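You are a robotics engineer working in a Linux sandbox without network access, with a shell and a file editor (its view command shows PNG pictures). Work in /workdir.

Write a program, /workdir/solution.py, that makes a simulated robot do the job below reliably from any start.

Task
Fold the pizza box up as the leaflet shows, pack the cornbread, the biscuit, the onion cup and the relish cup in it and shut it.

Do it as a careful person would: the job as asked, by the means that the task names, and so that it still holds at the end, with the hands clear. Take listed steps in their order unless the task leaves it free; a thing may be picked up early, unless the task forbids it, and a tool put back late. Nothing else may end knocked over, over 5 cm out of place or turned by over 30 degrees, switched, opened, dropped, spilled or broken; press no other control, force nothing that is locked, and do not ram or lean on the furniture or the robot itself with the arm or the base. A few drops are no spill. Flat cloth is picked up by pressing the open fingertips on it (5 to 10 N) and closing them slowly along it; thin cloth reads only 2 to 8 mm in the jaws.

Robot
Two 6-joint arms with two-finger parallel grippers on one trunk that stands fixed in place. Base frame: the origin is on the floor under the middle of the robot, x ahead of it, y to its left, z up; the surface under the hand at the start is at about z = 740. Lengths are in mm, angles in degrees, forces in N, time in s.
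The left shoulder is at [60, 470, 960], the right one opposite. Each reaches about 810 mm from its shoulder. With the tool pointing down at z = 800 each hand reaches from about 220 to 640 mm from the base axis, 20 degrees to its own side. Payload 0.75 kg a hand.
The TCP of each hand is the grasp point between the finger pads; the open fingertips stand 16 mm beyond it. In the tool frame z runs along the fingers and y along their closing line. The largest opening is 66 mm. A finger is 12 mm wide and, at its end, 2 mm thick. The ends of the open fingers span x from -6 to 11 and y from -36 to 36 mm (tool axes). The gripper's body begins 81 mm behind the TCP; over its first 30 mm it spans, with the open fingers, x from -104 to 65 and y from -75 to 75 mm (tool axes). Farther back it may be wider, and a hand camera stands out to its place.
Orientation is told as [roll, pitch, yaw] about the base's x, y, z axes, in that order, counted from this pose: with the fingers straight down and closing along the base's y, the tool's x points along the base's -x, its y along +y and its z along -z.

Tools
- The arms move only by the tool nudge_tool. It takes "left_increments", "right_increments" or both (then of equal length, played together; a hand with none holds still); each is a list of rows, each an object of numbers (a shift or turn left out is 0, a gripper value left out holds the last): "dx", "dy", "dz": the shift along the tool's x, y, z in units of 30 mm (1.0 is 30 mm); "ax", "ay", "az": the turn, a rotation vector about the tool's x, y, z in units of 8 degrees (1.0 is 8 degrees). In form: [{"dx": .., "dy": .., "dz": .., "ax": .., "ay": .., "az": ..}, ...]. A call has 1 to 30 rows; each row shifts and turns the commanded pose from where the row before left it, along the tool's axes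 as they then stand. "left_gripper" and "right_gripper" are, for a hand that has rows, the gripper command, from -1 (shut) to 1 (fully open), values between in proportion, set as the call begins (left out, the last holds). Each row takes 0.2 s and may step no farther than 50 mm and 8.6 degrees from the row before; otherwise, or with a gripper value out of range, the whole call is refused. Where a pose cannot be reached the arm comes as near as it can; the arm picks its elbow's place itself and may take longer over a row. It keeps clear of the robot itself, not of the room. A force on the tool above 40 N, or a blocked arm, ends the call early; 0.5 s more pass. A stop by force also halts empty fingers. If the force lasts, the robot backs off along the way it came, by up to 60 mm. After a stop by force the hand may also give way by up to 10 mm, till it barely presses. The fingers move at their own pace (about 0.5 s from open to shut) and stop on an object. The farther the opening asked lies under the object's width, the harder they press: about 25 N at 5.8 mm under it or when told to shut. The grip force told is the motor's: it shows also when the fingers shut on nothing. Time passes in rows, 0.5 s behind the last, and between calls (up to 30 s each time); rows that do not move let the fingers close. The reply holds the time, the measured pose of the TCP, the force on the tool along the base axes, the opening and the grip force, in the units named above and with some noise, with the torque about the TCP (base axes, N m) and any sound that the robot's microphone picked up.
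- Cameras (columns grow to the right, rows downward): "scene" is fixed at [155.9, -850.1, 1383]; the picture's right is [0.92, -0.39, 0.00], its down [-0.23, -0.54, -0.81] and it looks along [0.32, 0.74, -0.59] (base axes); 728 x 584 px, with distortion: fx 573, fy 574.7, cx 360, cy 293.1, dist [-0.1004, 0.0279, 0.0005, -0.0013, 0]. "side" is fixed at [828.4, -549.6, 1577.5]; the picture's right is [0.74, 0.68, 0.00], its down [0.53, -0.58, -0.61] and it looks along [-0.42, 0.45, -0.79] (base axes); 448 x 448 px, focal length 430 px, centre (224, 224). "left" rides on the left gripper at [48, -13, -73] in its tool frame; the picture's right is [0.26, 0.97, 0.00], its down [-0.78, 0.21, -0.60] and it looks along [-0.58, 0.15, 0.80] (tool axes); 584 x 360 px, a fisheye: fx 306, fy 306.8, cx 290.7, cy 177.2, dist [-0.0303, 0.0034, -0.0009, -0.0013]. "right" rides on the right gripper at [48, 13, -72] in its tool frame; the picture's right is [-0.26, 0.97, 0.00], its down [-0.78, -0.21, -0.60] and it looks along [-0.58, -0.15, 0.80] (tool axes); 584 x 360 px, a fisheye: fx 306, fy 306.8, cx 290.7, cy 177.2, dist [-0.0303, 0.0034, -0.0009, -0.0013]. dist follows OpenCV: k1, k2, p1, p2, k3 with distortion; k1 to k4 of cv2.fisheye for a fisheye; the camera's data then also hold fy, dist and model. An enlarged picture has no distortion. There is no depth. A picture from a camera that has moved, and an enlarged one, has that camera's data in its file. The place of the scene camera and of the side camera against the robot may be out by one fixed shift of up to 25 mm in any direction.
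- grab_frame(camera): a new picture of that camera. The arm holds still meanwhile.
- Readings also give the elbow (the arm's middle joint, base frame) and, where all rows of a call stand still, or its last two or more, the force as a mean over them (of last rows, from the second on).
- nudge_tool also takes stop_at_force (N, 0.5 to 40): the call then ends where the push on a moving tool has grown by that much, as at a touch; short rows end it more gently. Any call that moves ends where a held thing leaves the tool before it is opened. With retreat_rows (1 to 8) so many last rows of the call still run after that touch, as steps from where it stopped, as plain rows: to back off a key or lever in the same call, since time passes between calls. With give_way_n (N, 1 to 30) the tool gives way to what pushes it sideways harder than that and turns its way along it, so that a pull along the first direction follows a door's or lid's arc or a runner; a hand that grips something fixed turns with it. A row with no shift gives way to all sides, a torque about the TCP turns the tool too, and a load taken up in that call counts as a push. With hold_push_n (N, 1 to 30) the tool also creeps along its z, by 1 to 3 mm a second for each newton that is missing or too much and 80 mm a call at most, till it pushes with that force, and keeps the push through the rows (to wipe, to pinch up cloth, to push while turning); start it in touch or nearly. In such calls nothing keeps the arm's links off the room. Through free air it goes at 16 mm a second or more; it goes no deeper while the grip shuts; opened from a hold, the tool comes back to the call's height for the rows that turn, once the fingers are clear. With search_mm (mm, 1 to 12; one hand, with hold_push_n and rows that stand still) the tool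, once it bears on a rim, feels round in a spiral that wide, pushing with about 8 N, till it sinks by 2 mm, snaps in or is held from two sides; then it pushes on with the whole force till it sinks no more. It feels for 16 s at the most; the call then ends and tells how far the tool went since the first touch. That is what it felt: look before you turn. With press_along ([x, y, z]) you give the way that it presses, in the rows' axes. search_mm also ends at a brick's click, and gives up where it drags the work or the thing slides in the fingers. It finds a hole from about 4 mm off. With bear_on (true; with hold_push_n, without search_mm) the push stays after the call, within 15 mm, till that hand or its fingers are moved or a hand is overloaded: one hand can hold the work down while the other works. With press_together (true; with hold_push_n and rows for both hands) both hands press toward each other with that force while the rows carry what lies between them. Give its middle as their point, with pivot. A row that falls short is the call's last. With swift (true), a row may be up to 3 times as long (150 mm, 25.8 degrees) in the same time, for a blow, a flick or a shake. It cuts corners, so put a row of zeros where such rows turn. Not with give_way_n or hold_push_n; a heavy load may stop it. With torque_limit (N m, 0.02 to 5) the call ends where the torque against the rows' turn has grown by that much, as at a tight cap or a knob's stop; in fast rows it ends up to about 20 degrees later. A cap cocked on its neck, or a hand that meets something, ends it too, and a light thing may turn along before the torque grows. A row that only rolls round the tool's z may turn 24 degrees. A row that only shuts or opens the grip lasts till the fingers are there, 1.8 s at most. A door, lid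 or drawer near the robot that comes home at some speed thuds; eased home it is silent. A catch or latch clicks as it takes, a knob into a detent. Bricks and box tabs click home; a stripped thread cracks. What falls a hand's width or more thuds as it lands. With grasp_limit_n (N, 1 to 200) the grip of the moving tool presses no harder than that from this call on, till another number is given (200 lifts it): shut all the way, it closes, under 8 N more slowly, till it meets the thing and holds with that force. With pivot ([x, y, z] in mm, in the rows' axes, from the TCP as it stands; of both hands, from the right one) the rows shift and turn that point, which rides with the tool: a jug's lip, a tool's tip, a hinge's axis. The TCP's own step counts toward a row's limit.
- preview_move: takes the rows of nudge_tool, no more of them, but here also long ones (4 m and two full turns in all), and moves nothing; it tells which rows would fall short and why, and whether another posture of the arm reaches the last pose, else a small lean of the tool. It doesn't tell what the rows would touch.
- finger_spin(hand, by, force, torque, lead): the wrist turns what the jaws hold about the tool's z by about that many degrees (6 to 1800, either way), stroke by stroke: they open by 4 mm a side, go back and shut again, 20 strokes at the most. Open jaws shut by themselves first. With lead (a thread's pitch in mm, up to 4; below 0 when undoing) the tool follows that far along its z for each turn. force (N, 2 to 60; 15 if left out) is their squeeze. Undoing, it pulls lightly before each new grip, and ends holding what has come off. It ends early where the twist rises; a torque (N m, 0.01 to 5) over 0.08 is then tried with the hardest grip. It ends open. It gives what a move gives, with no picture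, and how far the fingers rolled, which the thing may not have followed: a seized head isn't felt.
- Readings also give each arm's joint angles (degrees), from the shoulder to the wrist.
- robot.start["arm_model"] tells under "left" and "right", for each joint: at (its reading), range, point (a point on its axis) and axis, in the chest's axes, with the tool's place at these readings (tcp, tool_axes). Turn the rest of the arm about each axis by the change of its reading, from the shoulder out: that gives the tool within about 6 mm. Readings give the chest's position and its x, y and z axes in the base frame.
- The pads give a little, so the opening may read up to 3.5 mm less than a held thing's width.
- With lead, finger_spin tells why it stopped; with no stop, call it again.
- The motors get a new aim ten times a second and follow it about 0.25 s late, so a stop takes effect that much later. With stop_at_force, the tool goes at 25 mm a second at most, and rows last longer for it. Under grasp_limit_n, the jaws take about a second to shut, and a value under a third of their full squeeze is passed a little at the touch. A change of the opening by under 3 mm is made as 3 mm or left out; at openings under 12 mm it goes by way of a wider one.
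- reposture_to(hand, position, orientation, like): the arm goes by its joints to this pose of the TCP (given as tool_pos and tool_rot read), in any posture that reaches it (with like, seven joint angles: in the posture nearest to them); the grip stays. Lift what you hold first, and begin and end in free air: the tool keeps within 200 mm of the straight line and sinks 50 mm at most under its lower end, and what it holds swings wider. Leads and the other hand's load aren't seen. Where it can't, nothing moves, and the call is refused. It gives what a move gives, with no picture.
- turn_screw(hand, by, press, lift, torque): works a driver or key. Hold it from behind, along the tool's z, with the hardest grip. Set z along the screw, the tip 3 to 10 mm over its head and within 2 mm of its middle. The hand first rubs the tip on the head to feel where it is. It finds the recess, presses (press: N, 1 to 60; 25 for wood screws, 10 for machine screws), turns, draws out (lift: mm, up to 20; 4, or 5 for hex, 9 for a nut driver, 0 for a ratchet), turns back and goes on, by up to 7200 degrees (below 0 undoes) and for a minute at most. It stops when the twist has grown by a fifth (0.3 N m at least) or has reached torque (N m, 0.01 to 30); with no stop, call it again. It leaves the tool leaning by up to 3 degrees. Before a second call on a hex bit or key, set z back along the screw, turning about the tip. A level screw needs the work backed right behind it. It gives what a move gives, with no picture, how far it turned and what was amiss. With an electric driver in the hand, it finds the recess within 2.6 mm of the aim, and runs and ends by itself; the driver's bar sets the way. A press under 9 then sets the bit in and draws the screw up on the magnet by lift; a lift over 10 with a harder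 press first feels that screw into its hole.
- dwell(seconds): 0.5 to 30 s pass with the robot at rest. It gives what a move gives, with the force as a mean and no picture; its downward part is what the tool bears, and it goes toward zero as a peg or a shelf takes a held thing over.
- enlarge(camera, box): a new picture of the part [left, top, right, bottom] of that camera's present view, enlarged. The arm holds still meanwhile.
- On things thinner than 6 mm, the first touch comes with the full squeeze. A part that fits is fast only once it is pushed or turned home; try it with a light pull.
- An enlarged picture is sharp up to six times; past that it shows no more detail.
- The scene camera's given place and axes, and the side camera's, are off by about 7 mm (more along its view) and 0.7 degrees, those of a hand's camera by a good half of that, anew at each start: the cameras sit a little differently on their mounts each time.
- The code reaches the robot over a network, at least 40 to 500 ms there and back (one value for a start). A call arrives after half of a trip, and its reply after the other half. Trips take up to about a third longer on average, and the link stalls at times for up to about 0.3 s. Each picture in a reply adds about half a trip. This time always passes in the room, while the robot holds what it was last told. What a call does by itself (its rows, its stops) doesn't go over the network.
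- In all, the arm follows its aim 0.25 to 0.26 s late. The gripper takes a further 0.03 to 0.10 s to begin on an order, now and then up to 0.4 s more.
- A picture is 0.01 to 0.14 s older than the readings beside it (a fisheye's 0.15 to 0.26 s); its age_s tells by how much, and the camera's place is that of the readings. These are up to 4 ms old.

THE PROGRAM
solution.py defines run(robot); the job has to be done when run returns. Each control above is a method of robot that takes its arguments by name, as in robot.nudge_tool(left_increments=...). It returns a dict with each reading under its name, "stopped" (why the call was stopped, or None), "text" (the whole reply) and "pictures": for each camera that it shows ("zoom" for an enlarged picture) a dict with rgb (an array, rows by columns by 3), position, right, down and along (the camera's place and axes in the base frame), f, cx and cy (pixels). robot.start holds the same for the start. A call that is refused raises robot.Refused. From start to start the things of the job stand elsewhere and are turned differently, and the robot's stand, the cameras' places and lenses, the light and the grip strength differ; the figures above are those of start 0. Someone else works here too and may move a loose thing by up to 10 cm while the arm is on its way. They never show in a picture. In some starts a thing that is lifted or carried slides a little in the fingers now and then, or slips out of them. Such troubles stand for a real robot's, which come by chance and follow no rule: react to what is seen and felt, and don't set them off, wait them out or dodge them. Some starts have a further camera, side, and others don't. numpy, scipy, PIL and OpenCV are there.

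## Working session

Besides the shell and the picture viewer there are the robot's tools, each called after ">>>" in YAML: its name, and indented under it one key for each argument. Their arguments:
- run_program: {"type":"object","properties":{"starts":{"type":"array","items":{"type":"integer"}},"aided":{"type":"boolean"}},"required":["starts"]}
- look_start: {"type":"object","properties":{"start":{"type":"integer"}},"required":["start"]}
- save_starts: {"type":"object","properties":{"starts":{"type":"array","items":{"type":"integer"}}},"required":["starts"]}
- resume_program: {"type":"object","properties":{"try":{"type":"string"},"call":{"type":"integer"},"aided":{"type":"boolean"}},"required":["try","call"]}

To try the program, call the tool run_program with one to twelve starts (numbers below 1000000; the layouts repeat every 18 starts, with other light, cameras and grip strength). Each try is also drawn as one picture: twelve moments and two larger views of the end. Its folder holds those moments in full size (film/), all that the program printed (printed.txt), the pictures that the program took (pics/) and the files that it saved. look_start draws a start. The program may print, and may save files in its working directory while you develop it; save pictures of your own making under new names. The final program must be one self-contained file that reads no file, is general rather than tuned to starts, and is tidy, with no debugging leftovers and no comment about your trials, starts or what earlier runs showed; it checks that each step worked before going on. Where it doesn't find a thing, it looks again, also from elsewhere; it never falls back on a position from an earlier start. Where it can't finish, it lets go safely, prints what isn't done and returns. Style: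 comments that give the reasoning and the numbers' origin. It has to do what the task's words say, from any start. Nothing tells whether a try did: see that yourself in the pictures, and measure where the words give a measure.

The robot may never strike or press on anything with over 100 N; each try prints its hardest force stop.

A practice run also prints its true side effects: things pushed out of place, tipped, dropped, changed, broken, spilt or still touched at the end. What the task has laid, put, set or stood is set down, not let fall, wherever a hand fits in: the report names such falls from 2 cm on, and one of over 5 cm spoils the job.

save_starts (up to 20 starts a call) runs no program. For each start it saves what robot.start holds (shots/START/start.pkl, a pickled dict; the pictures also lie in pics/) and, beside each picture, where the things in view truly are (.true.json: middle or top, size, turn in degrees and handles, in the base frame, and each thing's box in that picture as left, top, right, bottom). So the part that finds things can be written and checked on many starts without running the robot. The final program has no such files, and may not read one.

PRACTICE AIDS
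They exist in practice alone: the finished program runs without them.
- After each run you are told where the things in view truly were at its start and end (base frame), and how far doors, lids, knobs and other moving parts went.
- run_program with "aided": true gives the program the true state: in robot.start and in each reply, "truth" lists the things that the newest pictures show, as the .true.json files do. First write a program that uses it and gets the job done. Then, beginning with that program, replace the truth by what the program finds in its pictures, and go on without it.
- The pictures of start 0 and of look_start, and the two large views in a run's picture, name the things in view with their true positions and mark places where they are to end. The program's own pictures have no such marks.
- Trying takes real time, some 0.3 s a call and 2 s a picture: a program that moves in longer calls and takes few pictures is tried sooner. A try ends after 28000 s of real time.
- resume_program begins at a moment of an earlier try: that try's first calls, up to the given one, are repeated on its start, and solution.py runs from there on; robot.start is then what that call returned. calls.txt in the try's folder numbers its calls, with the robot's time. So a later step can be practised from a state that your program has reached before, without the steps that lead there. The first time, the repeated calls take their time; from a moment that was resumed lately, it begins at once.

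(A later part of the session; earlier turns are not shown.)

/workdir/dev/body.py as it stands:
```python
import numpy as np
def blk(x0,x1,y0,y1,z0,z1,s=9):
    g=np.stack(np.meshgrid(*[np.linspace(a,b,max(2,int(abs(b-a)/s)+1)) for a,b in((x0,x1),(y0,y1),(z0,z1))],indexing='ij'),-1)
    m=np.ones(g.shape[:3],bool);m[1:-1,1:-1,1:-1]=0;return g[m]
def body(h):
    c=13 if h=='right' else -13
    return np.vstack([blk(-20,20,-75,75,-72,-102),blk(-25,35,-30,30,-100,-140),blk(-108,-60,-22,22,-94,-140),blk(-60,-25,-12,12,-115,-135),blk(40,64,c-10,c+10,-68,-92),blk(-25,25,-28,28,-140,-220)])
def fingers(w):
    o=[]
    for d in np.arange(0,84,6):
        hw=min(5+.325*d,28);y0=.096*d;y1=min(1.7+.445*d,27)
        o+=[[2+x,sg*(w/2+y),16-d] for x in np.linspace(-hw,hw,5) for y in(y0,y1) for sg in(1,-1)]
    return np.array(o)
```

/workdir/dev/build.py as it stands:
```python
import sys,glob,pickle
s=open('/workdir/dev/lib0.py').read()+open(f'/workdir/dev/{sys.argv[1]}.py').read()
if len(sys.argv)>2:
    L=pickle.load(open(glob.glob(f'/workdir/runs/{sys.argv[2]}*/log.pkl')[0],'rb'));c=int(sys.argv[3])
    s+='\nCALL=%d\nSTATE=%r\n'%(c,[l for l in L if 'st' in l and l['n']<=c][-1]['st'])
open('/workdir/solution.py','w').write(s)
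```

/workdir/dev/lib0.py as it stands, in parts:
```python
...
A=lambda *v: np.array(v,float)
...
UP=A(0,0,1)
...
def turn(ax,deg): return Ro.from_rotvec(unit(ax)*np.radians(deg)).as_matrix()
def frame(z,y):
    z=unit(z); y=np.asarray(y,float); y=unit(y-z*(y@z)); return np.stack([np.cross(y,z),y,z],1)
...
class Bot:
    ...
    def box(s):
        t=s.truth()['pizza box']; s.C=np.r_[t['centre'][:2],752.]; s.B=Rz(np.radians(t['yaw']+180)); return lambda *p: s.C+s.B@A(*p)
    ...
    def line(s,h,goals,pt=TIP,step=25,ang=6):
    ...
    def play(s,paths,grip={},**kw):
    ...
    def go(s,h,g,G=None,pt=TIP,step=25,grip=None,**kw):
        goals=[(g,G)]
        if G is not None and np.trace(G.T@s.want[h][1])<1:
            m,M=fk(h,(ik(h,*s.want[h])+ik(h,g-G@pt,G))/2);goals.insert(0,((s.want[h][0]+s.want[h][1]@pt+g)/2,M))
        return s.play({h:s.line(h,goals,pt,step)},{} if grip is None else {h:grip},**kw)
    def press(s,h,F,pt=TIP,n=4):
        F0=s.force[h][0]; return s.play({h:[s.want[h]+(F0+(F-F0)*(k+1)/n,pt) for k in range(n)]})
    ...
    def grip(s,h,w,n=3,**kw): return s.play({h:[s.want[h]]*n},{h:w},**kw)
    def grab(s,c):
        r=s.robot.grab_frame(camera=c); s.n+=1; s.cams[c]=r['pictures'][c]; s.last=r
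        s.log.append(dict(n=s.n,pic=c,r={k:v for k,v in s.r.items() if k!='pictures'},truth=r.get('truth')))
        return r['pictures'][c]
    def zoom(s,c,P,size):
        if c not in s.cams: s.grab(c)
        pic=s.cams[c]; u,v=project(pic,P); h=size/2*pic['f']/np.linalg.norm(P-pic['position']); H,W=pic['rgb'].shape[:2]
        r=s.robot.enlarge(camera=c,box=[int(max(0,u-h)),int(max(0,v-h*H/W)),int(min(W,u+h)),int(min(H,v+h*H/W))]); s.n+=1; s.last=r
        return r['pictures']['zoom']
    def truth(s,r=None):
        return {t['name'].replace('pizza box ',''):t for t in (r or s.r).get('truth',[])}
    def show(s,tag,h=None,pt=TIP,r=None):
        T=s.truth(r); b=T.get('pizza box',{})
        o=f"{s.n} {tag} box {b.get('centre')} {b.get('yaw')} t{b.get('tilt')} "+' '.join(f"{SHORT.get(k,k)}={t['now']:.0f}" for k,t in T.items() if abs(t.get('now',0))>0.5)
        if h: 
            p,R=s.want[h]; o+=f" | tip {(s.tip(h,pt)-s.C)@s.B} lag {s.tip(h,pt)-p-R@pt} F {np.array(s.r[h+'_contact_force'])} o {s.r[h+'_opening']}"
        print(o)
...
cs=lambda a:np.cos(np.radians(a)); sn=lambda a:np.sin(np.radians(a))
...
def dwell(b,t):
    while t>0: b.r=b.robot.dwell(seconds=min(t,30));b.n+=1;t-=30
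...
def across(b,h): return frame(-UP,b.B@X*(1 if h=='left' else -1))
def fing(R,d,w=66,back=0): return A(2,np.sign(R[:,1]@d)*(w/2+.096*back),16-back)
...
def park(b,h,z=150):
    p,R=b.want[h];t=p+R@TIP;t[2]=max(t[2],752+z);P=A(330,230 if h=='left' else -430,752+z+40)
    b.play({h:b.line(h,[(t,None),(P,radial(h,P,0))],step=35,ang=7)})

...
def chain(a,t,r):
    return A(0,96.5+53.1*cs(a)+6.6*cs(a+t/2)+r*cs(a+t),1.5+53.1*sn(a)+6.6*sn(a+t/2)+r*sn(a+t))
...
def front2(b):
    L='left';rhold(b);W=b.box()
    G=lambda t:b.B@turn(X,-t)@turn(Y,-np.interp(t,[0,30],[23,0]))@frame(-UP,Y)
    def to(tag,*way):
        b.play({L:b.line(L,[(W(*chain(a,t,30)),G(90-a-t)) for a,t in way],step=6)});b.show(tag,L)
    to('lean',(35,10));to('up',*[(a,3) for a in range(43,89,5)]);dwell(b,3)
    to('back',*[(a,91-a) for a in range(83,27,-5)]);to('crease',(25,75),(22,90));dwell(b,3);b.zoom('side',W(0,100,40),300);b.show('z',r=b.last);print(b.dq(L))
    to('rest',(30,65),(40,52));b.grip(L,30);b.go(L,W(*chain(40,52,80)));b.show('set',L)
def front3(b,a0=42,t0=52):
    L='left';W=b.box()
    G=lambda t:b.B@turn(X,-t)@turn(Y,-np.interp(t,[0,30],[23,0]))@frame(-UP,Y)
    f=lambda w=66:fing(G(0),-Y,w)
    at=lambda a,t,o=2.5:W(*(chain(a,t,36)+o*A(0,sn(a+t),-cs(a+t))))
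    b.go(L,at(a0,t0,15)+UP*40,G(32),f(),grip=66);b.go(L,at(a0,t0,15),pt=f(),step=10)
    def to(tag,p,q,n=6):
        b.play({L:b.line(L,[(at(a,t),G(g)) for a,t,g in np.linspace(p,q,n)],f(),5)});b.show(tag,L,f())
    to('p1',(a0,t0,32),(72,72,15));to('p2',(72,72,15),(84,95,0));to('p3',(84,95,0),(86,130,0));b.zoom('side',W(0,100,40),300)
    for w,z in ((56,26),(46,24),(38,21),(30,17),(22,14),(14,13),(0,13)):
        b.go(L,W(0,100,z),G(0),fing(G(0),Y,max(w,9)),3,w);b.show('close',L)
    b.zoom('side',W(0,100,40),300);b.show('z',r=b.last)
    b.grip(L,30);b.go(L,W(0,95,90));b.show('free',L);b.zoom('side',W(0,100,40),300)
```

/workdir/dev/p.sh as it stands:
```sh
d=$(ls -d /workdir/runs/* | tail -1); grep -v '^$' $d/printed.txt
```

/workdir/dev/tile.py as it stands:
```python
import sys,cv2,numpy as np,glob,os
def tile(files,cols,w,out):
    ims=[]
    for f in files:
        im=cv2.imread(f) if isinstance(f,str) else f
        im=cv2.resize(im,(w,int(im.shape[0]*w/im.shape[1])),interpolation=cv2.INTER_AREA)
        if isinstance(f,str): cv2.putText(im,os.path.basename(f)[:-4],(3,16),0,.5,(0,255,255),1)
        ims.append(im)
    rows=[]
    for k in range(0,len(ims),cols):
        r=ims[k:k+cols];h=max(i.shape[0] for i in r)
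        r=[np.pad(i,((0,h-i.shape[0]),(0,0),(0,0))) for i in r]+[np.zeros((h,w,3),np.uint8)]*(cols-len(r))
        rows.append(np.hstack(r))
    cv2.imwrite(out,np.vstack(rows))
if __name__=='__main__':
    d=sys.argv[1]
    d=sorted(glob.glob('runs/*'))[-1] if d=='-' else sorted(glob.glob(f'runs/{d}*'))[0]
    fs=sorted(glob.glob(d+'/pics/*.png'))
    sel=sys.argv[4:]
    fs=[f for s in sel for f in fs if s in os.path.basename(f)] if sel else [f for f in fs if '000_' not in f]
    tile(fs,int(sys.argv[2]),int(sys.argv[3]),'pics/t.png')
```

```bash
cd /workdir && python3 - <<'E'
s=open('dev/lib0.py').read()
s=s.replace("to('crease',(25,75),(22,90))","to('crease',(20,80),(12,96),(5,112))").replace("to('rest',(30,65),(40,52));b.grip(L,30);b.go(L,W(*chain(40,52,80)))","to('rest',(12,85),(25,62),(40,57),(55,57),(40,55));b.grip(L,30);b.go(L,W(*chain(40,55,80)))")
s=s.replace("    L='left';W=b.box()\n    G=lambda t:b.B@turn","    L='left';W=b.box();b.grab('side');T=b.truth(b.last);a0=T['front wall']['now'];t0=T['inner wall']['now']+1\n    G=lambda t:b.B@turn")
s=s.replace("(72,72,15)","(70,78,15)")
open('dev/lib0.py','w').write(s)
E
cat > dev/e10.py <<'E'
def main(b):
    front2(b);front3(b)
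E
python3 dev/build.py e10 027 138; python3 dev/dry.py 0 385 -120
```

```text
dry ok18 {'CLOSE 18 at [ -7.   3. 156.] L [-6. 95. 78.] R [ 16. -47.  22.]'} 
```

>>> resume_program:
  try: "027_start0"
  call: 138
  aided: true

```text
start 0: the program ran to its end; ended at 357 s after 34 calls; force stops 0; side effects: pz box is still touched; pz box inner is still touched; picture: runs/028_start0/film.png
truly, at the start (base frame, mm): pizza box middle [452.0, -150.0, 753.0], turned -179.0 degrees; cornbread middle [334.0, 158.0, 770.0], turned -68.0 degrees; pizza box inside top [452.0, -151.0, 755.0], turned -179.0 degrees; biscuit middle [406.0, 170.0, 769.0], turned 103.0 degrees; onion cup middle [490.0, 164.0, 766.0], turned 91.0 degrees; relish cup middle [569.0, 165.0, 766.0], turned 91.0 degrees; sheet pan middle [435.0, 220.0, 757.0], turned 126.0 degrees; pizza box right side middle [334.0, -151.0, 753.0], turned to 0.0 degrees (shut 90.0, open 0.0); pizza box right front ear middle [333.0, -29.0, 753.0], turned to -0.0 degrees (shut 90.0, open 0.0); black packing board middle [453.0, -171.0, 746.0], turned -89.0 degrees; pizza box front wall middle [451.0, -26.0, 753.0], turned to -0.0 degrees (shut 90.0, open 0.0); pizza box right back ear middle [336.0, -274.0, 753.0], turned to 0.0 degrees (shut 90.0, open 0.0); pizza box inner wall middle [450.0, 33.0, 753.0], turned to 0.0 degrees (shut 90.0, open 0.0); pizza box wall top middle [451.0, 3.0, 753.0], turned to -0.0 degrees (shut 90.0, open 0.0); pizza box back wall middle [454.0, -273.0, 753.0], turned to -0.0 degrees (shut 90.0, open 0.0); pizza box left side middle [570.0, -148.0, 753.0], turned to 0.0 degrees (shut 90.0, open 0.0)
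truly, at the end (base frame, mm): pizza box middle [384.0, -122.0, 753.0], turned 179.0 degrees; cornbread middle [334.0, 159.0, 770.0], turned -68.0 degrees; pizza box inside top [384.0, -124.0, 755.0], turned 179.0 degrees; biscuit middle [406.0, 170.0, 769.0], turned 103.0 degrees; onion cup middle [490.0, 164.0, 766.0], turned 91.0 degrees; relish cup middle [569.0, 165.0, 766.0], turned 91.0 degrees; pizza box inner wall middle [385.0, -17.0, 831.0], turned to 53.8 degrees (shut 90.0, open 0.0); pizza box wall top middle [385.0, -4.0, 806.0], turned to 1.6 degrees (shut 90.0, open 0.0); pizza box front wall middle [385.0, -15.0, 778.0], turned to 68.0 degrees (shut 90.0, open 0.0); black packing board middle [452.0, -171.0, 746.0], turned -89.0 degrees; pizza box left back ear middle [451.0, -219.0, 785.0], turned to 84.5 degrees (shut 90.0, open 0.0); pizza box back wall middle [382.0, -245.0, 756.0], turned to 4.4 degrees (shut 90.0, open 0.0); pizza box left front ear middle [454.0, -26.0, 785.0], turned to 83.7 degrees (shut 90.0, open 0.0); pizza box right front ear middle [317.0, -24.0, 785.0], turned to 83.7 degrees (shut 90.0, open 0.0); pizza box right back ear middle [314.0, -217.0, 785.0], turned to 85.0 degrees (shut 90.0, open 0.0); pizza box left side middle [481.0, -123.0, 780.0], turned to 78.1 degrees (shut 90.0, open 0.0)
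truly, parts that move: pizza box right side turns from 90 (shut) to 0 (open) degrees: 0 at the start, 0 to 79.4 on the way, 78.2 at the end; pizza box right front ear turns from 90 (shut) to 0 (open) degrees: -0 at the start, -0 to 104.6 on the way, 83.7 at the end; pizza box front wall turns from 90 (shut) to 0 (open) degrees: -0 at the start, -4.1 to 92.8 on the way, 68 at the end; pizza box right back ear turns from 90 (shut) to 0 (open) degrees: 0 at the start, 0 to 85 on the way, 85 at the end; pizza box inner wall turns from 90 (shut) to 0 (open) degrees: 0 at the start, 0 to 96.5 on the way, 53.8 at the end; pizza box wall top turns from 90 (shut) to 0 (open) degrees: -0 at the start, -0 to 14 on the way, 1.6 at the end; pizza box back wall turns from 90 (shut) to 0 (open) degrees: -0 at the start, -0 to 10.5 on the way, 4.4 at the end; pizza box left side turns from 90 (shut) to 0 (open) degrees: 0 at the start, 0 to 80.1 on the way, 78.1 at the end
```

```bash
cd /workdir && sh dev/p.sh | sed -E 's/ (fbe|nbe|bw)=[0-9]+//g' | cut -c1-230; python3 dev/tile.py - 3 450
```

```text
143 lean box [383.0, -121.0, 753.0] 179.0 t0 iw=9 wt=10 fw=27 fs=79 ffe=83 nfe=83 | tip [  2.2 170.3  54.4] lag [ 2.2  4.  -3. ] F [1.5 0.8 2.9] o 2.0
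144 up box [383.0, -122.0, 753.0] 179.0 t0 iw=4 wt=5 fw=82 fs=78 nfe=88 ffe=88 | tip [  2.4 101.9  94. ] lag [2.5 4.  2.8] F [-5.5 13.3  2.9] o 2.0
146 back box [383.0, -122.0, 753.0] 179.0 t0 iw=42 wt=14 fw=33 nfe=83 fs=78 ffe=83 | tip [  3.  145.   68.6] lag [ 3.  -1.3  6.5] F [ 5.7 -9.5  1.1] o 2.1
147 crease box [383.0, -122.0, 753.0] 179.0 t0 iw=96 wt=11 fw=10 nfe=83 ffe=83 fs=78 | tip [  2.1 139.8  41.9] lag [2.1 0.8 3.3] F [-7.  15.   5.8] o 2.0
150 z box [383.0, -122.0, 753.0] 179.0 t0 iw=96 wt=10 fw=10 nfe=83 ffe=83 fs=78
[ 0.2 -0.4  0.2  0.2 -0.  -0.1]
151 rest box [383.0, -122.0, 753.0] 179.0 t0 iw=60 wt=2 fw=34 nfe=83 ffe=83 fs=78 | tip [  2.2 141.3  67.7] lag [ 2.2  4.2 -3.9] F [  8.4 -12.7  -3. ] o 1.9
153 set box [384.0, -122.0, 753.0] 179.0 t0 iw=55 fs=78 wt=1 ns=78 fw=29 nfe=83 | tip [  1.6 136.9 117.8] lag [ 1.7  4.1 -3.7] F [ 0.   0.  -4.7] o 29.9
157 p1 box [384.0, -122.0, 753.0] 179.0 t0 wt=5 iw=77 fw=70 ffe=84 nfe=84 fs=78 | tip [ 3.8 86.9 78.1] lag [ 3.8  3.6 -0.7] F [-5.6 10.6  2. ] o 65.7
158 p2 box [384.0, -122.0, 753.0] 179.0 t0 wt=7 iw=86 fw=85 ffe=96 nfe=93 fs=78 | tip [ 4.4 63.8 67.1] lag [4.5 2.  4.7] F [-5.9 12.8  3.1] o 65.7
159 p3 box [384.0, -122.0, 753.0] 179.0 t0 wt=8 iw=85 fw=93 ffe=108 nfe=105 fs=80 | tip [ 4.8 55.5 61.2] lag [ 4.6 -8.4 22.7] F [ 2.1 -4.6 16.4] o 65.6
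161 close box [384.0, -122.0, 753.0] 179.0 t0 fw=82 iw=66 wt=4 ffe=88 nfe=88 fs=80 | tip [ 5.3 75.7 26.4] lag [5.4 3.6 0.4] F [-6.6 14.6  3.1] o 55.9
162 close box [384.0, -122.0, 753.0] 179.0 t0 fw=80 wt=4 iw=73 nfe=87 ffe=87 fs=79 | tip [ 2.7 81.6 19.6] lag [ 2.8  4.5 -4.4] F [  8.5 -15.5  -3.1] o 45.9
163 close box [384.0, -122.0, 753.0] 179.0 t0 fw=80 wt=3 iw=73 nfe=87 ffe=87 fs=79 | tip [ 2.7 84.4 19.3] lag [ 2.8  3.4 -1.7] F [  7.5 -14.4   1.1] o 39.5
164 close box [384.0, -122.0, 753.0] 179.0 t0 fw=76 wt=4 iw=75 nfe=86 ffe=86 fs=79 | tip [ 3.  88.3 18.6] lag [3.  3.2 1.6] F [  6.1 -12.8   0.5] o 38.5
165 close box [384.0, -122.0, 753.0] 179.0 t0 fw=73 wt=4 iw=78 nfe=85 ffe=85 fs=79 | tip [ 2.8 90.9 17.8] lag [2.9 1.9 3.8] F [  5.8 -11.5   0.6] o 38.4
166 close box [384.0, -122.0, 753.0] 179.0 t0 fw=69 wt=5 iw=82 nfe=84 ffe=84 fs=79 | tip [ 2.8 95.1 16.3] lag [2.9 2.1 3.3] F [  7.2 -11.3   1.1] o 38.4
167 close box [384.0, -122.0, 753.0] 179.0 t0 fw=66 wt=5 iw=84 nfe=84 ffe=84 fs=79 | tip [ 2.9 98.1 15.2] lag [2.9 2.5 2.2] F [  6.4 -12.    0.3] o 38.4
168 z box [384.0, -122.0, 753.0] 179.0 t0 fw=66 wt=5 iw=84 nfe=83 ffe=83 fs=79
  !! 170 stopped in row 4 (left hand): the held thing left the tool; the commanded pose is now the measured one [] None
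170 abort box [384.0, -122.0, 753.0] 179.0 t0 iw=54 wt=2 fw=68 ffe=84 nfe=84 fs=78
```

```bash
cd /workdir && ls runs/028_start0/pics/*.png | tail -8 | xargs -n1 basename | tr '\n' ' '; python3 - <<'E'
import glob,sys;sys.path.insert(0,'dev')
from tile import tile
f=sorted(glob.glob('runs/028_start0/pics/*zoom.png'))[-3:]
tile(f,3,520,'pics/t.png')
E
```

```text
188_side.png 189_zoom.png 193_side.png 200_zoom.png 208_zoom.png 211_side.png 212_scene.png 
```

View /workdir/pics/t.png

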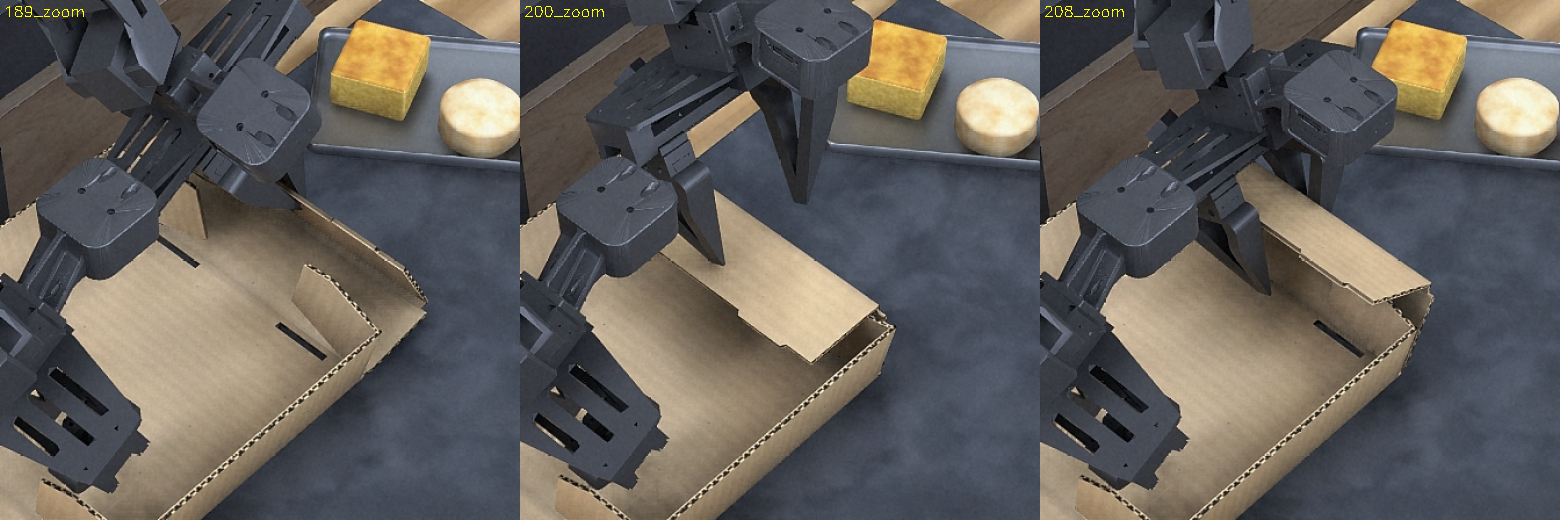

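```bash
cd /workdir && python3 - <<'E'
s=open('dev/lib0.py').read()
a=s.index("def front3")
s=s[:a]+'''def front3(b):
    L='left';W=b.box();b.grab('side');T=b.truth(b.last);a0=T['front wall']['now'];t0=T['inner wall']['now']+1
    G=lambda t:b.B@turn(X,-t)@turn(Y,-np.interp(t,[0,30],[23,0]))@frame(-UP,Y)
    f=lambda w=48:fing(G(0),-Y,w)
    def at(a,t,o=2.5):
        k=np.interp(t,[55,130,180],[1,12,80]);return W(0,96.5+53.1*cs(a)+6.6*cs(a+k)+34*cs(a+t)+o*sn(a+t),1.5+53.1*sn(a)+6.6*sn(a+k)+34*sn(a+t)-o*cs(a+t))
    b.go(L,at(a0,t0,15)+UP*40,G(32),f(),grip=48);b.go(L,at(a0,t0,15),pt=f(),step=10)
    def to(tag,p,q,n=8,w=48):
        b.play({L:[(at(a,t)-G(g)@f(max(w,9)),G(g),A(0,fy,fz),f(w)) for a,t,g,fy,fz in np.linspace(p,q,n+1)[1:]]},{L:w});b.show(tag,L,f(w))
    K=[(a0,t0,32,0,0),(68,80,15,-2,-3),(76,102,0,0,-9),(79,125,0,2,-10),(82,145,0,4,-10),(85,158,0,3,-8),(88,170,0,0,-6),(90,180,0,0,-4),(90,180,0,0,-4)]
    for k,(n,w) in enumerate(((14,48),(8,48),(8,48),(8,40),(6,30),(6,22),(6,14),(4,0))):
        to('p%d'%k,K[k],K[k+1],n,w)
        if k in(3,7): b.zoom('side',W(0,100,40),300)
    b.grip(L,30);b.go(L,W(0,95,90));b.show('free',L);b.zoom('side',W(0,100,40),300)
'''
open('dev/lib0.py','w').write(s)
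E
cat > dev/e10.py <<'E'
def main(b):
    front3(b)
E
python3 dev/build.py e10 028 153
```

```text
(no output)
```

>>> resume_program:
  try: "028_start0"
  call: 153
  aided: true

```text
start 0: the program ran to its end; ended at 355 s after 16 calls; force stops 0; side effects: pz box is still touched; pz box inner is still touched; picture: runs/029_start0/film.png
truly, at the start (base frame, mm): pizza box middle [452.0, -150.0, 753.0], turned -179.0 degrees; cornbread middle [334.0, 158.0, 770.0], turned -68.0 degrees; pizza box inside top [452.0, -151.0, 755.0], turned -179.0 degrees; biscuit middle [406.0, 170.0, 769.0], turned 103.0 degrees; onion cup middle [490.0, 164.0, 766.0], turned 91.0 degrees; relish cup middle [569.0, 165.0, 766.0], turned 91.0 degrees; sheet pan middle [435.0, 220.0, 757.0], turned 126.0 degrees; pizza box right side middle [334.0, -151.0, 753.0], turned to 0.0 degrees (shut 90.0, open 0.0); pizza box right front ear middle [333.0, -29.0, 753.0], turned to -0.0 degrees (shut 90.0, open 0.0); black packing board middle [453.0, -171.0, 746.0], turned -89.0 degrees; pizza box front wall middle [451.0, -26.0, 753.0], turned to -0.0 degrees (shut 90.0, open 0.0); pizza box right back ear middle [336.0, -274.0, 753.0], turned to 0.0 degrees (shut 90.0, open 0.0); pizza box inner wall middle [450.0, 33.0, 753.0], turned to 0.0 degrees (shut 90.0, open 0.0); pizza box wall top middle [451.0, 3.0, 753.0], turned to -0.0 degrees (shut 90.0, open 0.0); pizza box back wall middle [454.0, -273.0, 753.0], turned to -0.0 degrees (shut 90.0, open 0.0); pizza box left side middle [570.0, -148.0, 753.0], turned to 0.0 degrees (shut 90.0, open 0.0)
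truly, at the end (base frame, mm): pizza box middle [384.0, -122.0, 753.0], turned 179.0 degrees; cornbread middle [334.0, 159.0, 770.0], turned -68.0 degrees; pizza box inside top [384.0, -124.0, 755.0], turned 179.0 degrees; biscuit middle [406.0, 170.0, 769.0], turned 103.0 degrees; onion cup middle [490.0, 164.0, 766.0], turned 91.0 degrees; relish cup middle [569.0, 165.0, 766.0], turned 91.0 degrees; pizza box inner wall middle [385.0, -31.0, 822.0], turned to 78.4 degrees (shut 90.0, open 0.0); pizza box wall top middle [385.0, -8.0, 807.0], turned to 4.3 degrees (shut 90.0, open 0.0); black packing board middle [452.0, -171.0, 746.0], turned -89.0 degrees; pizza box front wall middle [385.0, -17.0, 779.0], turned to 72.0 degrees (shut 90.0, open 0.0); pizza box left back ear middle [450.0, -219.0, 785.0], turned to 84.5 degrees (shut 90.0, open 0.0); pizza box back wall middle [382.0, -245.0, 755.0], turned to 3.7 degrees (shut 90.0, open 0.0); pizza box right front ear middle [317.0, -25.0, 785.0], turned to 85.1 degrees (shut 90.0, open 0.0); pizza box right back ear middle [315.0, -217.0, 785.0], turned to 85.0 degrees (shut 90.0, open 0.0); pizza box left front ear middle [453.0, -27.0, 785.0], turned to 85.1 degrees (shut 90.0, open 0.0); pizza box left side middle [480.0, -123.0, 780.0], turned to 79.2 degrees (shut 90.0, open 0.0)
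truly, parts that move: pizza box right side turns from 90 (shut) to 0 (open) degrees: 0 at the start, 0 to 79.2 on the way, 78.2 at the end; pizza box right front ear turns from 90 (shut) to 0 (open) degrees: -0 at the start, -0 to 122.6 on the way, 85.1 at the end; pizza box front wall turns from 90 (shut) to 0 (open) degrees: -0 at the start, -0 to 91.4 on the way, 72 at the end; pizza box right back ear turns from 90 (shut) to 0 (open) degrees: 0 at the start, 0 to 85 on the way, 85 at the end; pizza box inner wall turns from 90 (shut) to 0 (open) degrees: 0 at the start, 0 to 104.3 on the way, 78.4 at the end; pizza box wall top turns from 90 (shut) to 0 (open) degrees: -0 at the start, -0 to 14 on the way, 4.3 at the end; pizza box back wall turns from 90 (shut) to 0 (open) degrees: -0 at the start, -0 to 4.5 on the way, 3.7 at the end; pizza box left side turns from 90 (shut) to 0 (open) degrees: 0 at the start, 0 to 91.4 on the way, 79.2 at the end
```

```bash
cd /workdir && sh dev/p.sh | sed -E 's/ (fbe|nbe|bw)=[0-9]+//g' | cut -c1-230; cat > dev/last.py <<'E'
import glob,sys;sys.path.insert(0,'/workdir/dev')
from tile import tile
d=sorted(glob.glob('/workdir/runs/*'))[-1]
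n=int(sys.argv[1]);f=sorted(glob.glob(d+'/pics/*%s.png'%(sys.argv[4] if len(sys.argv)>4 else '')))[-n:]
tile(f,int(sys.argv[2]),int(sys.argv[3]),'/workdir/pics/t.png')
E
python3 dev/last.py 3 3 450
```

```text
157 p0 box [384.0, -122.0, 753.0] 179.0 t0 iw=83 wt=6 fw=63 ffe=83 nfe=83 fs=78 | tip [ 2.6 95.8 74.3] lag [ 2.7  4.9 -2.8] F [-5.2 10.4  2.4] o 47.9
158 p1 box [384.0, -122.0, 753.0] 179.0 t0 wt=8 iw=94 fw=76 nfe=100 ffe=101 fs=79 | tip [ 1.9 78.3 65.6] lag [1.9 2.1 2.3] F [-3.3  8.1 12.4] o 48.0
159 p2 box [384.0, -122.0, 753.0] 179.0 t0 wt=8 iw=94 fw=84 nfe=112 ffe=114 fs=82 | tip [ 2.1 69.9 61.8] lag [ 2.  -4.6 13.2] F [ 2.7 -5.9 19.7] o 48.8
160 p3 box [384.0, -122.0, 753.0] 179.0 t0 wt=8 iw=95 fw=86 nfe=116 ffe=118 fs=85 | tip [ 2.1 68.2 60. ] lag [ 2.  -8.  23.1] F [  4.1 -10.1  24.2] o 41.2
162 p4 box [384.0, -122.0, 753.0] 179.0 t0 wt=8 iw=97 fw=89 nfe=120 ffe=121 fs=88 | tip [ 1.9 67.4 57.9] lag [  1.7 -11.4  28. ] F [  3.9 -12.   23.7] o 33.2
163 p5 box [384.0, -122.0, 753.0] 179.0 t0 wt=2 iw=103 fw=91 nfe=123 ffe=125 fs=90 | tip [ 2.  70.4 57.2] lag [  1.8 -12.5  32.5] F [ 1.1 -6.8 22.2] o 29.3
164 p6 box [384.0, -122.0, 753.0] 179.0 t0 wt=1 iw=104 fw=91 nfe=122 ffe=124 fs=91 | tip [ 2.1 74.9 57. ] lag [  1.9 -12.7  35.3] F [ 1.3 -4.5 23.4] o 28.1
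165 p7 box [384.0, -122.0, 753.0] 179.0 t0 wt=2 iw=104 fw=91 nfe=122 ffe=124 fs=91 | tip [ 2.2 81.8 56.4] lag [  2.  -10.2  34.7] F [-10.1  19.5  28.1] o 27.7
168 free box [384.0, -122.0, 753.0] 179.0 t0 iw=79 wt=4 fw=72 nfe=85 ffe=85 fs=79 | tip [-2.3 99.  79.1] lag [ -2.2   4.1 -10.9] F [ 0.3  0.5 -4.1] o 30.1
```

```bash
cd /workdir && python3 - <<'E'
s=open('dev/lib0.py').read()
s=s.replace("(68,80,15,-2,-3),(76,102,0,0,-9),(79,125,0,2,-10),(82,145,0,4,-10),(85,158,0,3,-8)","(87,78,5,-3,-1),(82,102,0,2,-8),(79,125,0,4,-10),(80,145,0,5,-10),(84,158,0,3,-8)")
s=s.replace("((14,48),(8,48)","((20,48),(8,48)")
open('dev/lib0.py','w').write(s)
E
python3 dev/build.py e10 028 153
```

```text
(no output)
```

>>> resume_program:
  try: "028_start0"
  call: 153
  aided: true

```text
start 0: the program ran to its end; ended at 355 s after 16 calls; force stops 0; side effects: pz box is still touched; pz box inner is still touched; picture: runs/030_start0/film.png
truly, at the start (base frame, mm): pizza box middle [452.0, -150.0, 753.0], turned -179.0 degrees; cornbread middle [334.0, 158.0, 770.0], turned -68.0 degrees; pizza box inside top [452.0, -151.0, 755.0], turned -179.0 degrees; biscuit middle [406.0, 170.0, 769.0], turned 103.0 degrees; onion cup middle [490.0, 164.0, 766.0], turned 91.0 degrees; relish cup middle [569.0, 165.0, 766.0], turned 91.0 degrees; sheet pan middle [435.0, 220.0, 757.0], turned 126.0 degrees; pizza box right side middle [334.0, -151.0, 753.0], turned to 0.0 degrees (shut 90.0, open 0.0); pizza box right front ear middle [333.0, -29.0, 753.0], turned to -0.0 degrees (shut 90.0, open 0.0); black packing board middle [453.0, -171.0, 746.0], turned -89.0 degrees; pizza box front wall middle [451.0, -26.0, 753.0], turned to -0.0 degrees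 (shut 90.0, open 0.0); pizza box right back ear middle [336.0, -274.0, 753.0], turned to 0.0 degrees (shut 90.0, open 0.0); pizza box inner wall middle [450.0, 33.0, 753.0], turned to 0.0 degrees (shut 90.0, open 0.0); pizza box wall top middle [451.0, 3.0, 753.0], turned to -0.0 degrees (shut 90.0, open 0.0); pizza box back wall middle [454.0, -273.0, 753.0], turned to -0.0 degrees (shut 90.0, open 0.0); pizza box left side middle [570.0, -148.0, 753.0], turned to 0.0 degrees (shut 90.0, open 0.0)
truly, at the end (base frame, mm): pizza box middle [384.0, -122.0, 753.0], turned 179.0 degrees; cornbread middle [334.0, 159.0, 770.0], turned -68.0 degrees; pizza box inside top [384.0, -123.0, 755.0], turned 179.0 degrees; biscuit middle [406.0, 170.0, 769.0], turned 103.0 degrees; onion cup middle [490.0, 164.0, 766.0], turned 91.0 degrees; relish cup middle [569.0, 165.0, 766.0], turned 91.0 degrees; pizza box inner wall middle [385.0, -37.0, 825.0], turned to 69.0 degrees (shut 90.0, open 0.0); pizza box wall top middle [385.0, -15.0, 809.0], turned to 4.2 degrees (shut 90.0, open 0.0); black packing board middle [452.0, -171.0, 746.0], turned -89.0 degrees; pizza box front wall middle [385.0, -20.0, 780.0], turned to 78.8 degrees (shut 90.0, open 0.0); pizza box back wall middle [382.0, -245.0, 755.0], turned to 4.5 degrees (shut 90.0, open 0.0); pizza box left back ear middle [457.0, -219.0, 789.0], turned to 84.5 degrees (shut 90.0, open 0.0); pizza box right front ear middle [311.0, -26.0, 789.0], turned to 86.5 degrees (shut 90.0, open 0.0); pizza box left front ear middle [460.0, -28.0, 789.0], turned to 86.1 degrees (shut 90.0, open 0.0); pizza box right back ear middle [308.0, -216.0, 789.0], turned to 85.0 degrees (shut 90.0, open 0.0); pizza box left side middle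 [485.0, -123.0, 778.0], turned to 68.0 degrees (shut 90.0, open 0.0)
truly, parts that move: pizza box right side turns from 90 (shut) to 0 (open) degrees: 0 at the start, 0 to 78.2 on the way, 78.2 at the end; pizza box right front ear turns from 90 (shut) to 0 (open) degrees: -0 at the start, -0 to 151.6 on the way, 86.5 at the end; pizza box front wall turns from 90 (shut) to 0 (open) degrees: -0 at the start, -0 to 105.5 on the way, 78.8 at the end; pizza box right back ear turns from 90 (shut) to 0 (open) degrees: 0 at the start, 0 to 85 on the way, 85 at the end; pizza box inner wall turns from 90 (shut) to 0 (open) degrees: 0 at the start, 0 to 96.5 on the way, 69 at the end; pizza box wall top turns from 90 (shut) to 0 (open) degrees: -0 at the start, -0 to 12.5 on the way, 4.2 at the end; pizza box back wall turns from 90 (shut) to 0 (open) degrees: -0 at the start, -0 to 4.5 on the way, 4.5 at the end; pizza box left side turns from 90 (shut) to 0 (open) degrees: 0 at the start, 0 to 81.1 on the way, 68 at the end
```

```bash
cd /workdir && sh dev/p.sh | sed -E 's/ (fbe|nbe|bw)=[0-9]+//g' | cut -c1-230; python3 dev/last.py 3 3 450
```

```text
157 p0 box [384.0, -122.0, 753.0] 179.0 t0 iw=84 wt=6 fw=78 nfe=86 ffe=86 fs=77 | tip [ 0.9 65.9 73.1] lag [ 0.9 -1.   0.8] F [-5.3 12.6  2.1] o 47.7
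158 p1 box [384.0, -122.0, 753.0] 179.0 t0 iw=90 wt=7 fw=76 nfe=86 ffe=86 fs=78 | tip [ 0.8 67.2 69.2] lag [ 0.8 -2.6  8.4] F [-1.3  1.8 13.1] o 48.6
159 p2 box [384.0, -122.0, 753.0] 179.0 t0 iw=94 wt=7 fw=76 nfe=86 ffe=86 fs=79 | tip [ 1.1 67.3 66.7] lag [ 0.9 -7.3 18. ] F [  6.7 -17.2  20.7] o 49.5
160 p3 box [384.0, -122.0, 753.0] 179.0 t0 iw=96 wt=7 fw=77 nfe=88 ffe=88 fs=80 | tip [ 0.5 68.8 64.3] lag [ 0.3 -8.6 26.6] F [ 1.7 -6.9 26.8] o 40.8
162 p4 box [384.0, -122.0, 753.0] 179.0 t0 iw=96 wt=8 fw=78 nfe=88 ffe=88 fs=81 | tip [ 1.  75.9 63. ] lag [ 0.9 -3.4 32.8] F [-5.9  4.6 34.7] o 31.8
163 p5 box [384.0, -122.0, 753.0] 179.0 t0 wt=7 iw=80 fw=94 nfe=121 ffe=120 fs=79 | tip [ 1.4 68.  65.1] lag [  1.2 -14.9  40.4] F [-0.1 -6.6 31.1] o 22.6
164 p6 box [384.0, -122.0, 753.0] 179.0 t0 wt=9 iw=76 fw=96 nfe=133 ffe=126 fs=77 | tip [ 1.9 72.7 64.6] lag [  1.6 -14.8  42.8] F [ 0.5 -4.9 29.1] o 15.7
165 p7 box [384.0, -122.0, 753.0] 179.0 t0 wt=12 iw=68 fw=105 nfe=152 ffe=152 fs=70 | tip [ 4.6 76.6 62.9] lag [  4.4 -15.5  41.1] F [-7.6 13.4 27.5] o 0.0
168 free box [384.0, -122.0, 753.0] 179.0 t0 iw=70 wt=4 fw=79 nfe=87 ffe=87 fs=68 | tip [-0.5 99.8 78.3] lag [ -0.4   4.8 -11.7] F [ 0.8  0.1 -3.1] o 29.9
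```

```bash
cd /workdir
cat >> dev/lib0.py <<'E'
def chord(b,O,d,yv,d0=36,t=42,tag='',end=0,F=12):
    """O point on crease (board level), d inward direction"""
    h='right';R=frame(-UP,yv);ax=np.cross(UP,d);G=lambda t:turn(ax,t)@R;f=lambda w:fing(R,d,w)
    P=O+d*d0+UP*5
    b.go(h,P+UP*80,G(0),f(66),grip=66);b.go(h,P+UP*6,G(5),f(66),10);b.go(h,P,None,f(66),2);b.press(h,-UP*F,f(66));b.show(tag+' down',h,f(66))
    b.go(h,P,G(t),f(66));b.show(tag+' tilt',h,f(66))
    for w in range(60,end-1,-6):
        b.play({h:[(P-G(t)@f(w),G(t),-UP*F,f(w))]*2},{h:w})
        if w%12==0: b.show(tag+' w%d'%w,h,f(b.r['right_opening']))
        if b.r['right_opening']>w+7: break
    dwell(b,3);b.show(tag+' max',h,f(b.r['right_opening']));b.zoom('side',P,250)
    for w in range(w+12,67,6): b.play({h:[(P-G(t)@f(w),G(t),-UP*F,f(w))]*2},{h:w})
    b.go(h,P,G(10),f(66));b.press(h,0*UP);b.go(h,P+UP*80,None,f(66));b.show(tag+' set')
E
cat > dev/e11.py <<'E'
def main(b):
    h='right';y=-62;s=1;yt=3;W=b.box();park(b,'left')
    G=lambda a,t=0:turn(b.B@Y,s*(90-a))@turn(b.B@X,t)@across(b,h)
    at=lambda a,r=33:W(s*(91.5+r*cs(a)),y,1.5+r*sn(a))
    b.go(h,at(80)+UP*70,G(80,yt),grip=40);b.go(h,at(80),step=10);b.grip(h,0)
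    b.play({h:b.line(h,[(at(a),G(a,yt)) for a in range(85,141,5)])});b.show('over',h)
    for a in (145,149): b.go(h,at(a),G(a,yt));b.show('over',h);print(b.r['right_torque'])
    dwell(b,3);b.zoom('scene',at(140),300)
    b.play({h:b.line(h,[(at(a),G(a,yt)) for a in range(140,85,-6)])});b.grip(h,50);b.go(h,at(86)+UP*70);b.show('set',h)
    W=b.box();chord(b,W(-91.5,-30,0),b.B@X,-b.B@X)
E
python3 dev/build.py e11 024 72; python3 dev/dry.py 0 390 -199
```

```text
dry ok
```

>>> resume_program:
  try: "024_start0"
  call: 72
  aided: true

```text
start 0: the program ran to its end; ended at 201 s after 31 calls; force stops 1, the hardest at 41 N; side effects: pz box right side is still touched; picture: runs/031_start0/film.png
truly, at the start (base frame, mm): pizza box middle [452.0, -150.0, 753.0], turned -179.0 degrees; cornbread middle [334.0, 158.0, 770.0], turned -68.0 degrees; pizza box inside top [452.0, -151.0, 755.0], turned -179.0 degrees; biscuit middle [406.0, 170.0, 769.0], turned 103.0 degrees; onion cup middle [490.0, 164.0, 766.0], turned 91.0 degrees; relish cup middle [569.0, 165.0, 766.0], turned 91.0 degrees; sheet pan middle [435.0, 220.0, 757.0], turned 126.0 degrees; pizza box right side middle [334.0, -151.0, 753.0], turned to 0.0 degrees (shut 90.0, open 0.0); pizza box right front ear middle [333.0, -29.0, 753.0], turned to -0.0 degrees (shut 90.0, open 0.0); black packing board middle [453.0, -171.0, 746.0], turned -89.0 degrees; pizza box front wall middle [451.0, -26.0, 753.0], turned to -0.0 degrees (shut 90.0, open 0.0); pizza box right back ear middle [336.0, -274.0, 753.0], turned to 0.0 degrees (shut 90.0, open 0.0); pizza box inner wall middle [450.0, 33.0, 753.0], turned to 0.0 degrees (shut 90.0, open 0.0); pizza box wall top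 middle [451.0, 3.0, 753.0], turned to -0.0 degrees (shut 90.0, open 0.0); pizza box back wall middle [454.0, -273.0, 753.0], turned to -0.0 degrees (shut 90.0, open 0.0); pizza box left side middle [570.0, -148.0, 753.0], turned to 0.0 degrees (shut 90.0, open 0.0)
truly, at the end (base frame, mm): pizza box middle [394.0, -200.0, 753.0], turned -180.0 degrees; cornbread middle [334.0, 159.0, 770.0], turned -68.0 degrees; pizza box inside top [394.0, -201.0, 755.0], turned -180.0 degrees; biscuit middle [406.0, 170.0, 769.0], turned 103.0 degrees; onion cup middle [490.0, 164.0, 766.0], turned 91.0 degrees; relish cup middle [569.0, 165.0, 766.0], turned 91.0 degrees; pizza box right side middle [321.0, -200.0, 772.0], turned to 135.2 degrees (shut 90.0, open 0.0); pizza box right back ear middle [319.0, -322.0, 774.0], turned to -5.0 degrees (shut 90.0, open 0.0); pizza box back wall middle [394.0, -323.0, 755.0], turned to 3.0 degrees (shut 90.0, open 0.0); black packing board middle [453.0, -171.0, 746.0], turned -89.0 degrees; pizza box right front ear middle [319.0, -77.0, 774.0], turned to -4.9 degrees (shut 90.0, open 0.0); pizza box left side middle [488.0, -200.0, 780.0], turned to 83.2 degrees (shut 90.0, open 0.0); pizza box front wall middle [393.0, -77.0, 754.0], turned to 0.7 degrees (shut 90.0, open 0.0); pizza box left back ear middle [489.0, -322.0, 780.0], turned to -1.4 degrees (shut 90.0, open 0.0); pizza box wall top middle [393.0, -47.0, 754.0], turned to 0.0 degrees (shut 90.0, open 0.0); pizza box left front ear middle [489.0, -77.0, 780.0], turned to -1.2 degrees (shut 90.0, open 0.0)
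truly, parts that move: pizza box right side turns from 90 (shut) to 0 (open) degrees: 0 at the start, 0 to 145.2 on the way, 135.2 at the end; pizza box right front ear turns from 90 (shut) to 0 (open) degrees: -0 at the start, -18.6 to -0 on the way, -4.9 at the end; pizza box front wall turns from 90 (shut) to 0 (open) degrees: -0 at the start, -0 to 0.8 on the way, 0.7 at the end; pizza box right back ear turns from 90 (shut) to 0 (open) degrees: 0 at the start, -18.8 to 0 on the way, -5 at the end; pizza box inner wall turns from 90 (shut) to 0 (open) degrees: 0 at the start, 0 to 0 on the way, -0 at the end; pizza box wall top turns from 90 (shut) to 0 (open) degrees: -0 at the start, -0 to -0 on the way, 0 at the end; pizza box back wall turns from 90 (shut) to 0 (open) degrees: -0 at the start, -0 to 3 on the way, 3 at the end; pizza box left side turns from 90 (shut) to 0 (open) degrees: 0 at the start, 0 to 140.8 on the way, 83.2 at the end
```

```bash
cd /workdir && sh dev/p.sh | cut -c1-230; python3 dev/last.py 2 2 500 zoom
```

```text
77 over box [388.0, -200.0, 753.0] 179.0 t0 fs=137 fbe=-4 bw=2 ns=78 nbe=-1 ffe=-2 lid=-2 fwg=1 | tip [ 66.  -63.8  22. ] lag [-0.2 -1.8 -0.7] F [2.5 1.3 4.7] o 2.1
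78 over box [388.0, -200.0, 753.0] 179.0 t0 fs=139 fbe=-6 bw=2 ns=78 nbe=-1 ffe=-5 lid=-2 fwg=1 | tip [ 65.8 -63.4  21.4] lag [ 1.4 -1.4  1. ] F [1.2 1.2 5.7] o 2.8
[-0.03, 0.4, -0.11]
79 over box [388.0, -199.0, 754.0] 179.0 t0 fs=141 fbe=-11 bw=2 ns=78 nbe=-1 ffe=-11 lid=-2 fwg=1 | tip [ 65.4 -63.5  22.5] lag [ 2.2 -1.5  4. ] F [ 1.7 -0.4 13.8] o 3.4
[-0.15, 2.18, 0.05]
85 set box [387.0, -201.0, 753.0] -180.0 t0 fs=83 fbe=-1 bw=2 ffe=-1 fwg=1 ns=78 nbe=-1 fw=1 | tip [ 93.6 -60.6 102.2] lag [-0.2  1.4 -2.2] F [-1.9  0.1 -4.4] o 49.8
89  down box [387.0, -201.0, 753.0] -180.0 t0 ns=78 nbe=-1 bw=2 nfe=-1 fw=1 fs=83 fbe=-1 | tip [-54.1 -26.8   4.2] lag [ 1.4  3.2 -0.8] F [ 0.9  3.4 10.9] o 65.8
90  tilt box [387.0, -202.0, 753.0] -180.0 t0 ns=86 nbe=-1 bw=2 nfe=-1 fs=83 fw=1 fbe=-1 ffe=-1 | tip [-53.1 -26.4   4.5] lag [ 2.4  3.6 -0.5] F [-4.   0.5 15. ] o 64.2
91  w60 box [387.0, -202.0, 753.0] -180.0 t0 ns=91 nbe=-2 bw=2 nfe=-1 fs=83 fw=1 fbe=-1 ffe=-1 | tip [-56.4 -27.4   4.7] lag [-0.1  2.6 -1. ] F [-9.  -2.6 17.5] o 57.8
93  w48 box [387.0, -202.0, 753.0] -180.0 t0 ns=104 nbe=-2 bw=2 nfe=-1 fs=83 fw=1 fbe=-1 ffe=-1 | tip [-59.5 -28.8   4.7] lag [-3.   1.2 -1.1] F [-6.4 -1.  19. ] o 45.5
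95  w36 box [387.0, -202.0, 753.0] -180.0 t0 ns=117 nbe=-2 bw=2 nfe=-1 fs=83 fw=1 fbe=-1 ffe=-1 | tip [-60.6 -29.2   4.6] lag [-4.   0.8 -1.4] F [-11.7  -4.3  18.8] o 33.0
97  w24 box [387.0, -202.0, 753.0] -180.0 t0 ns=131 nbe=-3 bw=2 nfe=-1 fs=83 fw=1 fbe=-1 ffe=-1 | tip [-61.3 -29.1   4.6] lag [-5.   0.9 -1.2] F [-13.4  -6.9  20.7] o 21.7
99  w12 box [387.0, -201.0, 753.0] -180.0 t0 ns=142 nbe=-15 bw=2 nfe=-15 fs=83 fw=1 fbe=-1 ffe=-1 | tip [-62.4 -29.1   5.3] lag [-8.1  0.9  1.4] F [-13.7  -4.6  23.6] o 15.4
  !! 101 stopped in row 2 (right hand): the force on the tool passed its limit at 41 N (the readings are from after the stop); the commanded pose is now the measured one [] None
101 abort box [394.0, -200.0, 753.0] -180.0 t0 ns=135 nbe=-5 bw=3 nfe=-5 fs=83 fw=1 fbe=-1 ffe=-1
```

```bash
cd /workdir
python3 - <<'E'
s=open('dev/lib0.py').read()
a=s.index("def chord")
s=s[:a]+'''def chord(b,O,d,yv,th,d0=55,tag='',F1=24):
    """O point on crease (board level), d inward direction"""
    h='right';R=frame(-UP,yv);ax=np.cross(UP,d);G=lambda t:turn(ax,t)@R;f=lambda w:fing(R,d,w)
    P=O+d*d0+UP*5;T=48;F=-UP*8
    we=(d0*sn(th)+2.5*cs(th)+1.5)/sn(T+180-th);k=d0/55
    b.go(h,P+UP*80,G(0),f(66),grip=66);b.go(h,P+UP*6,G(4),f(66),10);b.go(h,P,None,f(66),2);b.press(h,F,f(66));b.show(tag+' down',h,f(66))
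    b.go(h,P,G(32),f(66));b.show(tag+' tilt',h,f(66))
    ws=np.linspace(62,we,9)
    for w in ws:
        t=np.interp(w,[48*k,64*k],[T,35]);Fw=F+(F1*(d*.35-UP*.94)-F)*np.interp(w,[we,50*k],[1,0])
        b.play({h:[(P-G(t)@f(w),G(t),Fw,f(w))]*2},{h:w})
        b.show(tag+' w%d'%w,h,f(b.r['right_opening']))
    dwell(b,7);b.show(tag+' max',h,f(b.r['right_opening']));b.zoom('side',P,250)
    for w in ws[-2::-1]:
        t=np.interp(w,[48*k,64*k],[T,35]);b.play({h:[(P-G(t)@f(w),G(t),F,f(w))]*2},{h:w})
    b.go(h,P,G(4),f(66),grip=66);b.press(h,0*UP);b.go(h,P+UP*80-d*10,None,f(66));b.show(tag+' set')
'''
open('dev/lib0.py','w').write(s)
E
cat > dev/e11.py <<'E'
def main(b):
    W=b.box();chord(b,W(-91.5,-30,0),b.B@X,-b.B@X,152)
    W=b.box();chord(b,W(91.5,-30,0),-b.B@X,-b.B@X,152)
E
python3 dev/build.py e11 031 85; python3 dev/dry.py 0 390 -199
```

```text
dry ok
```

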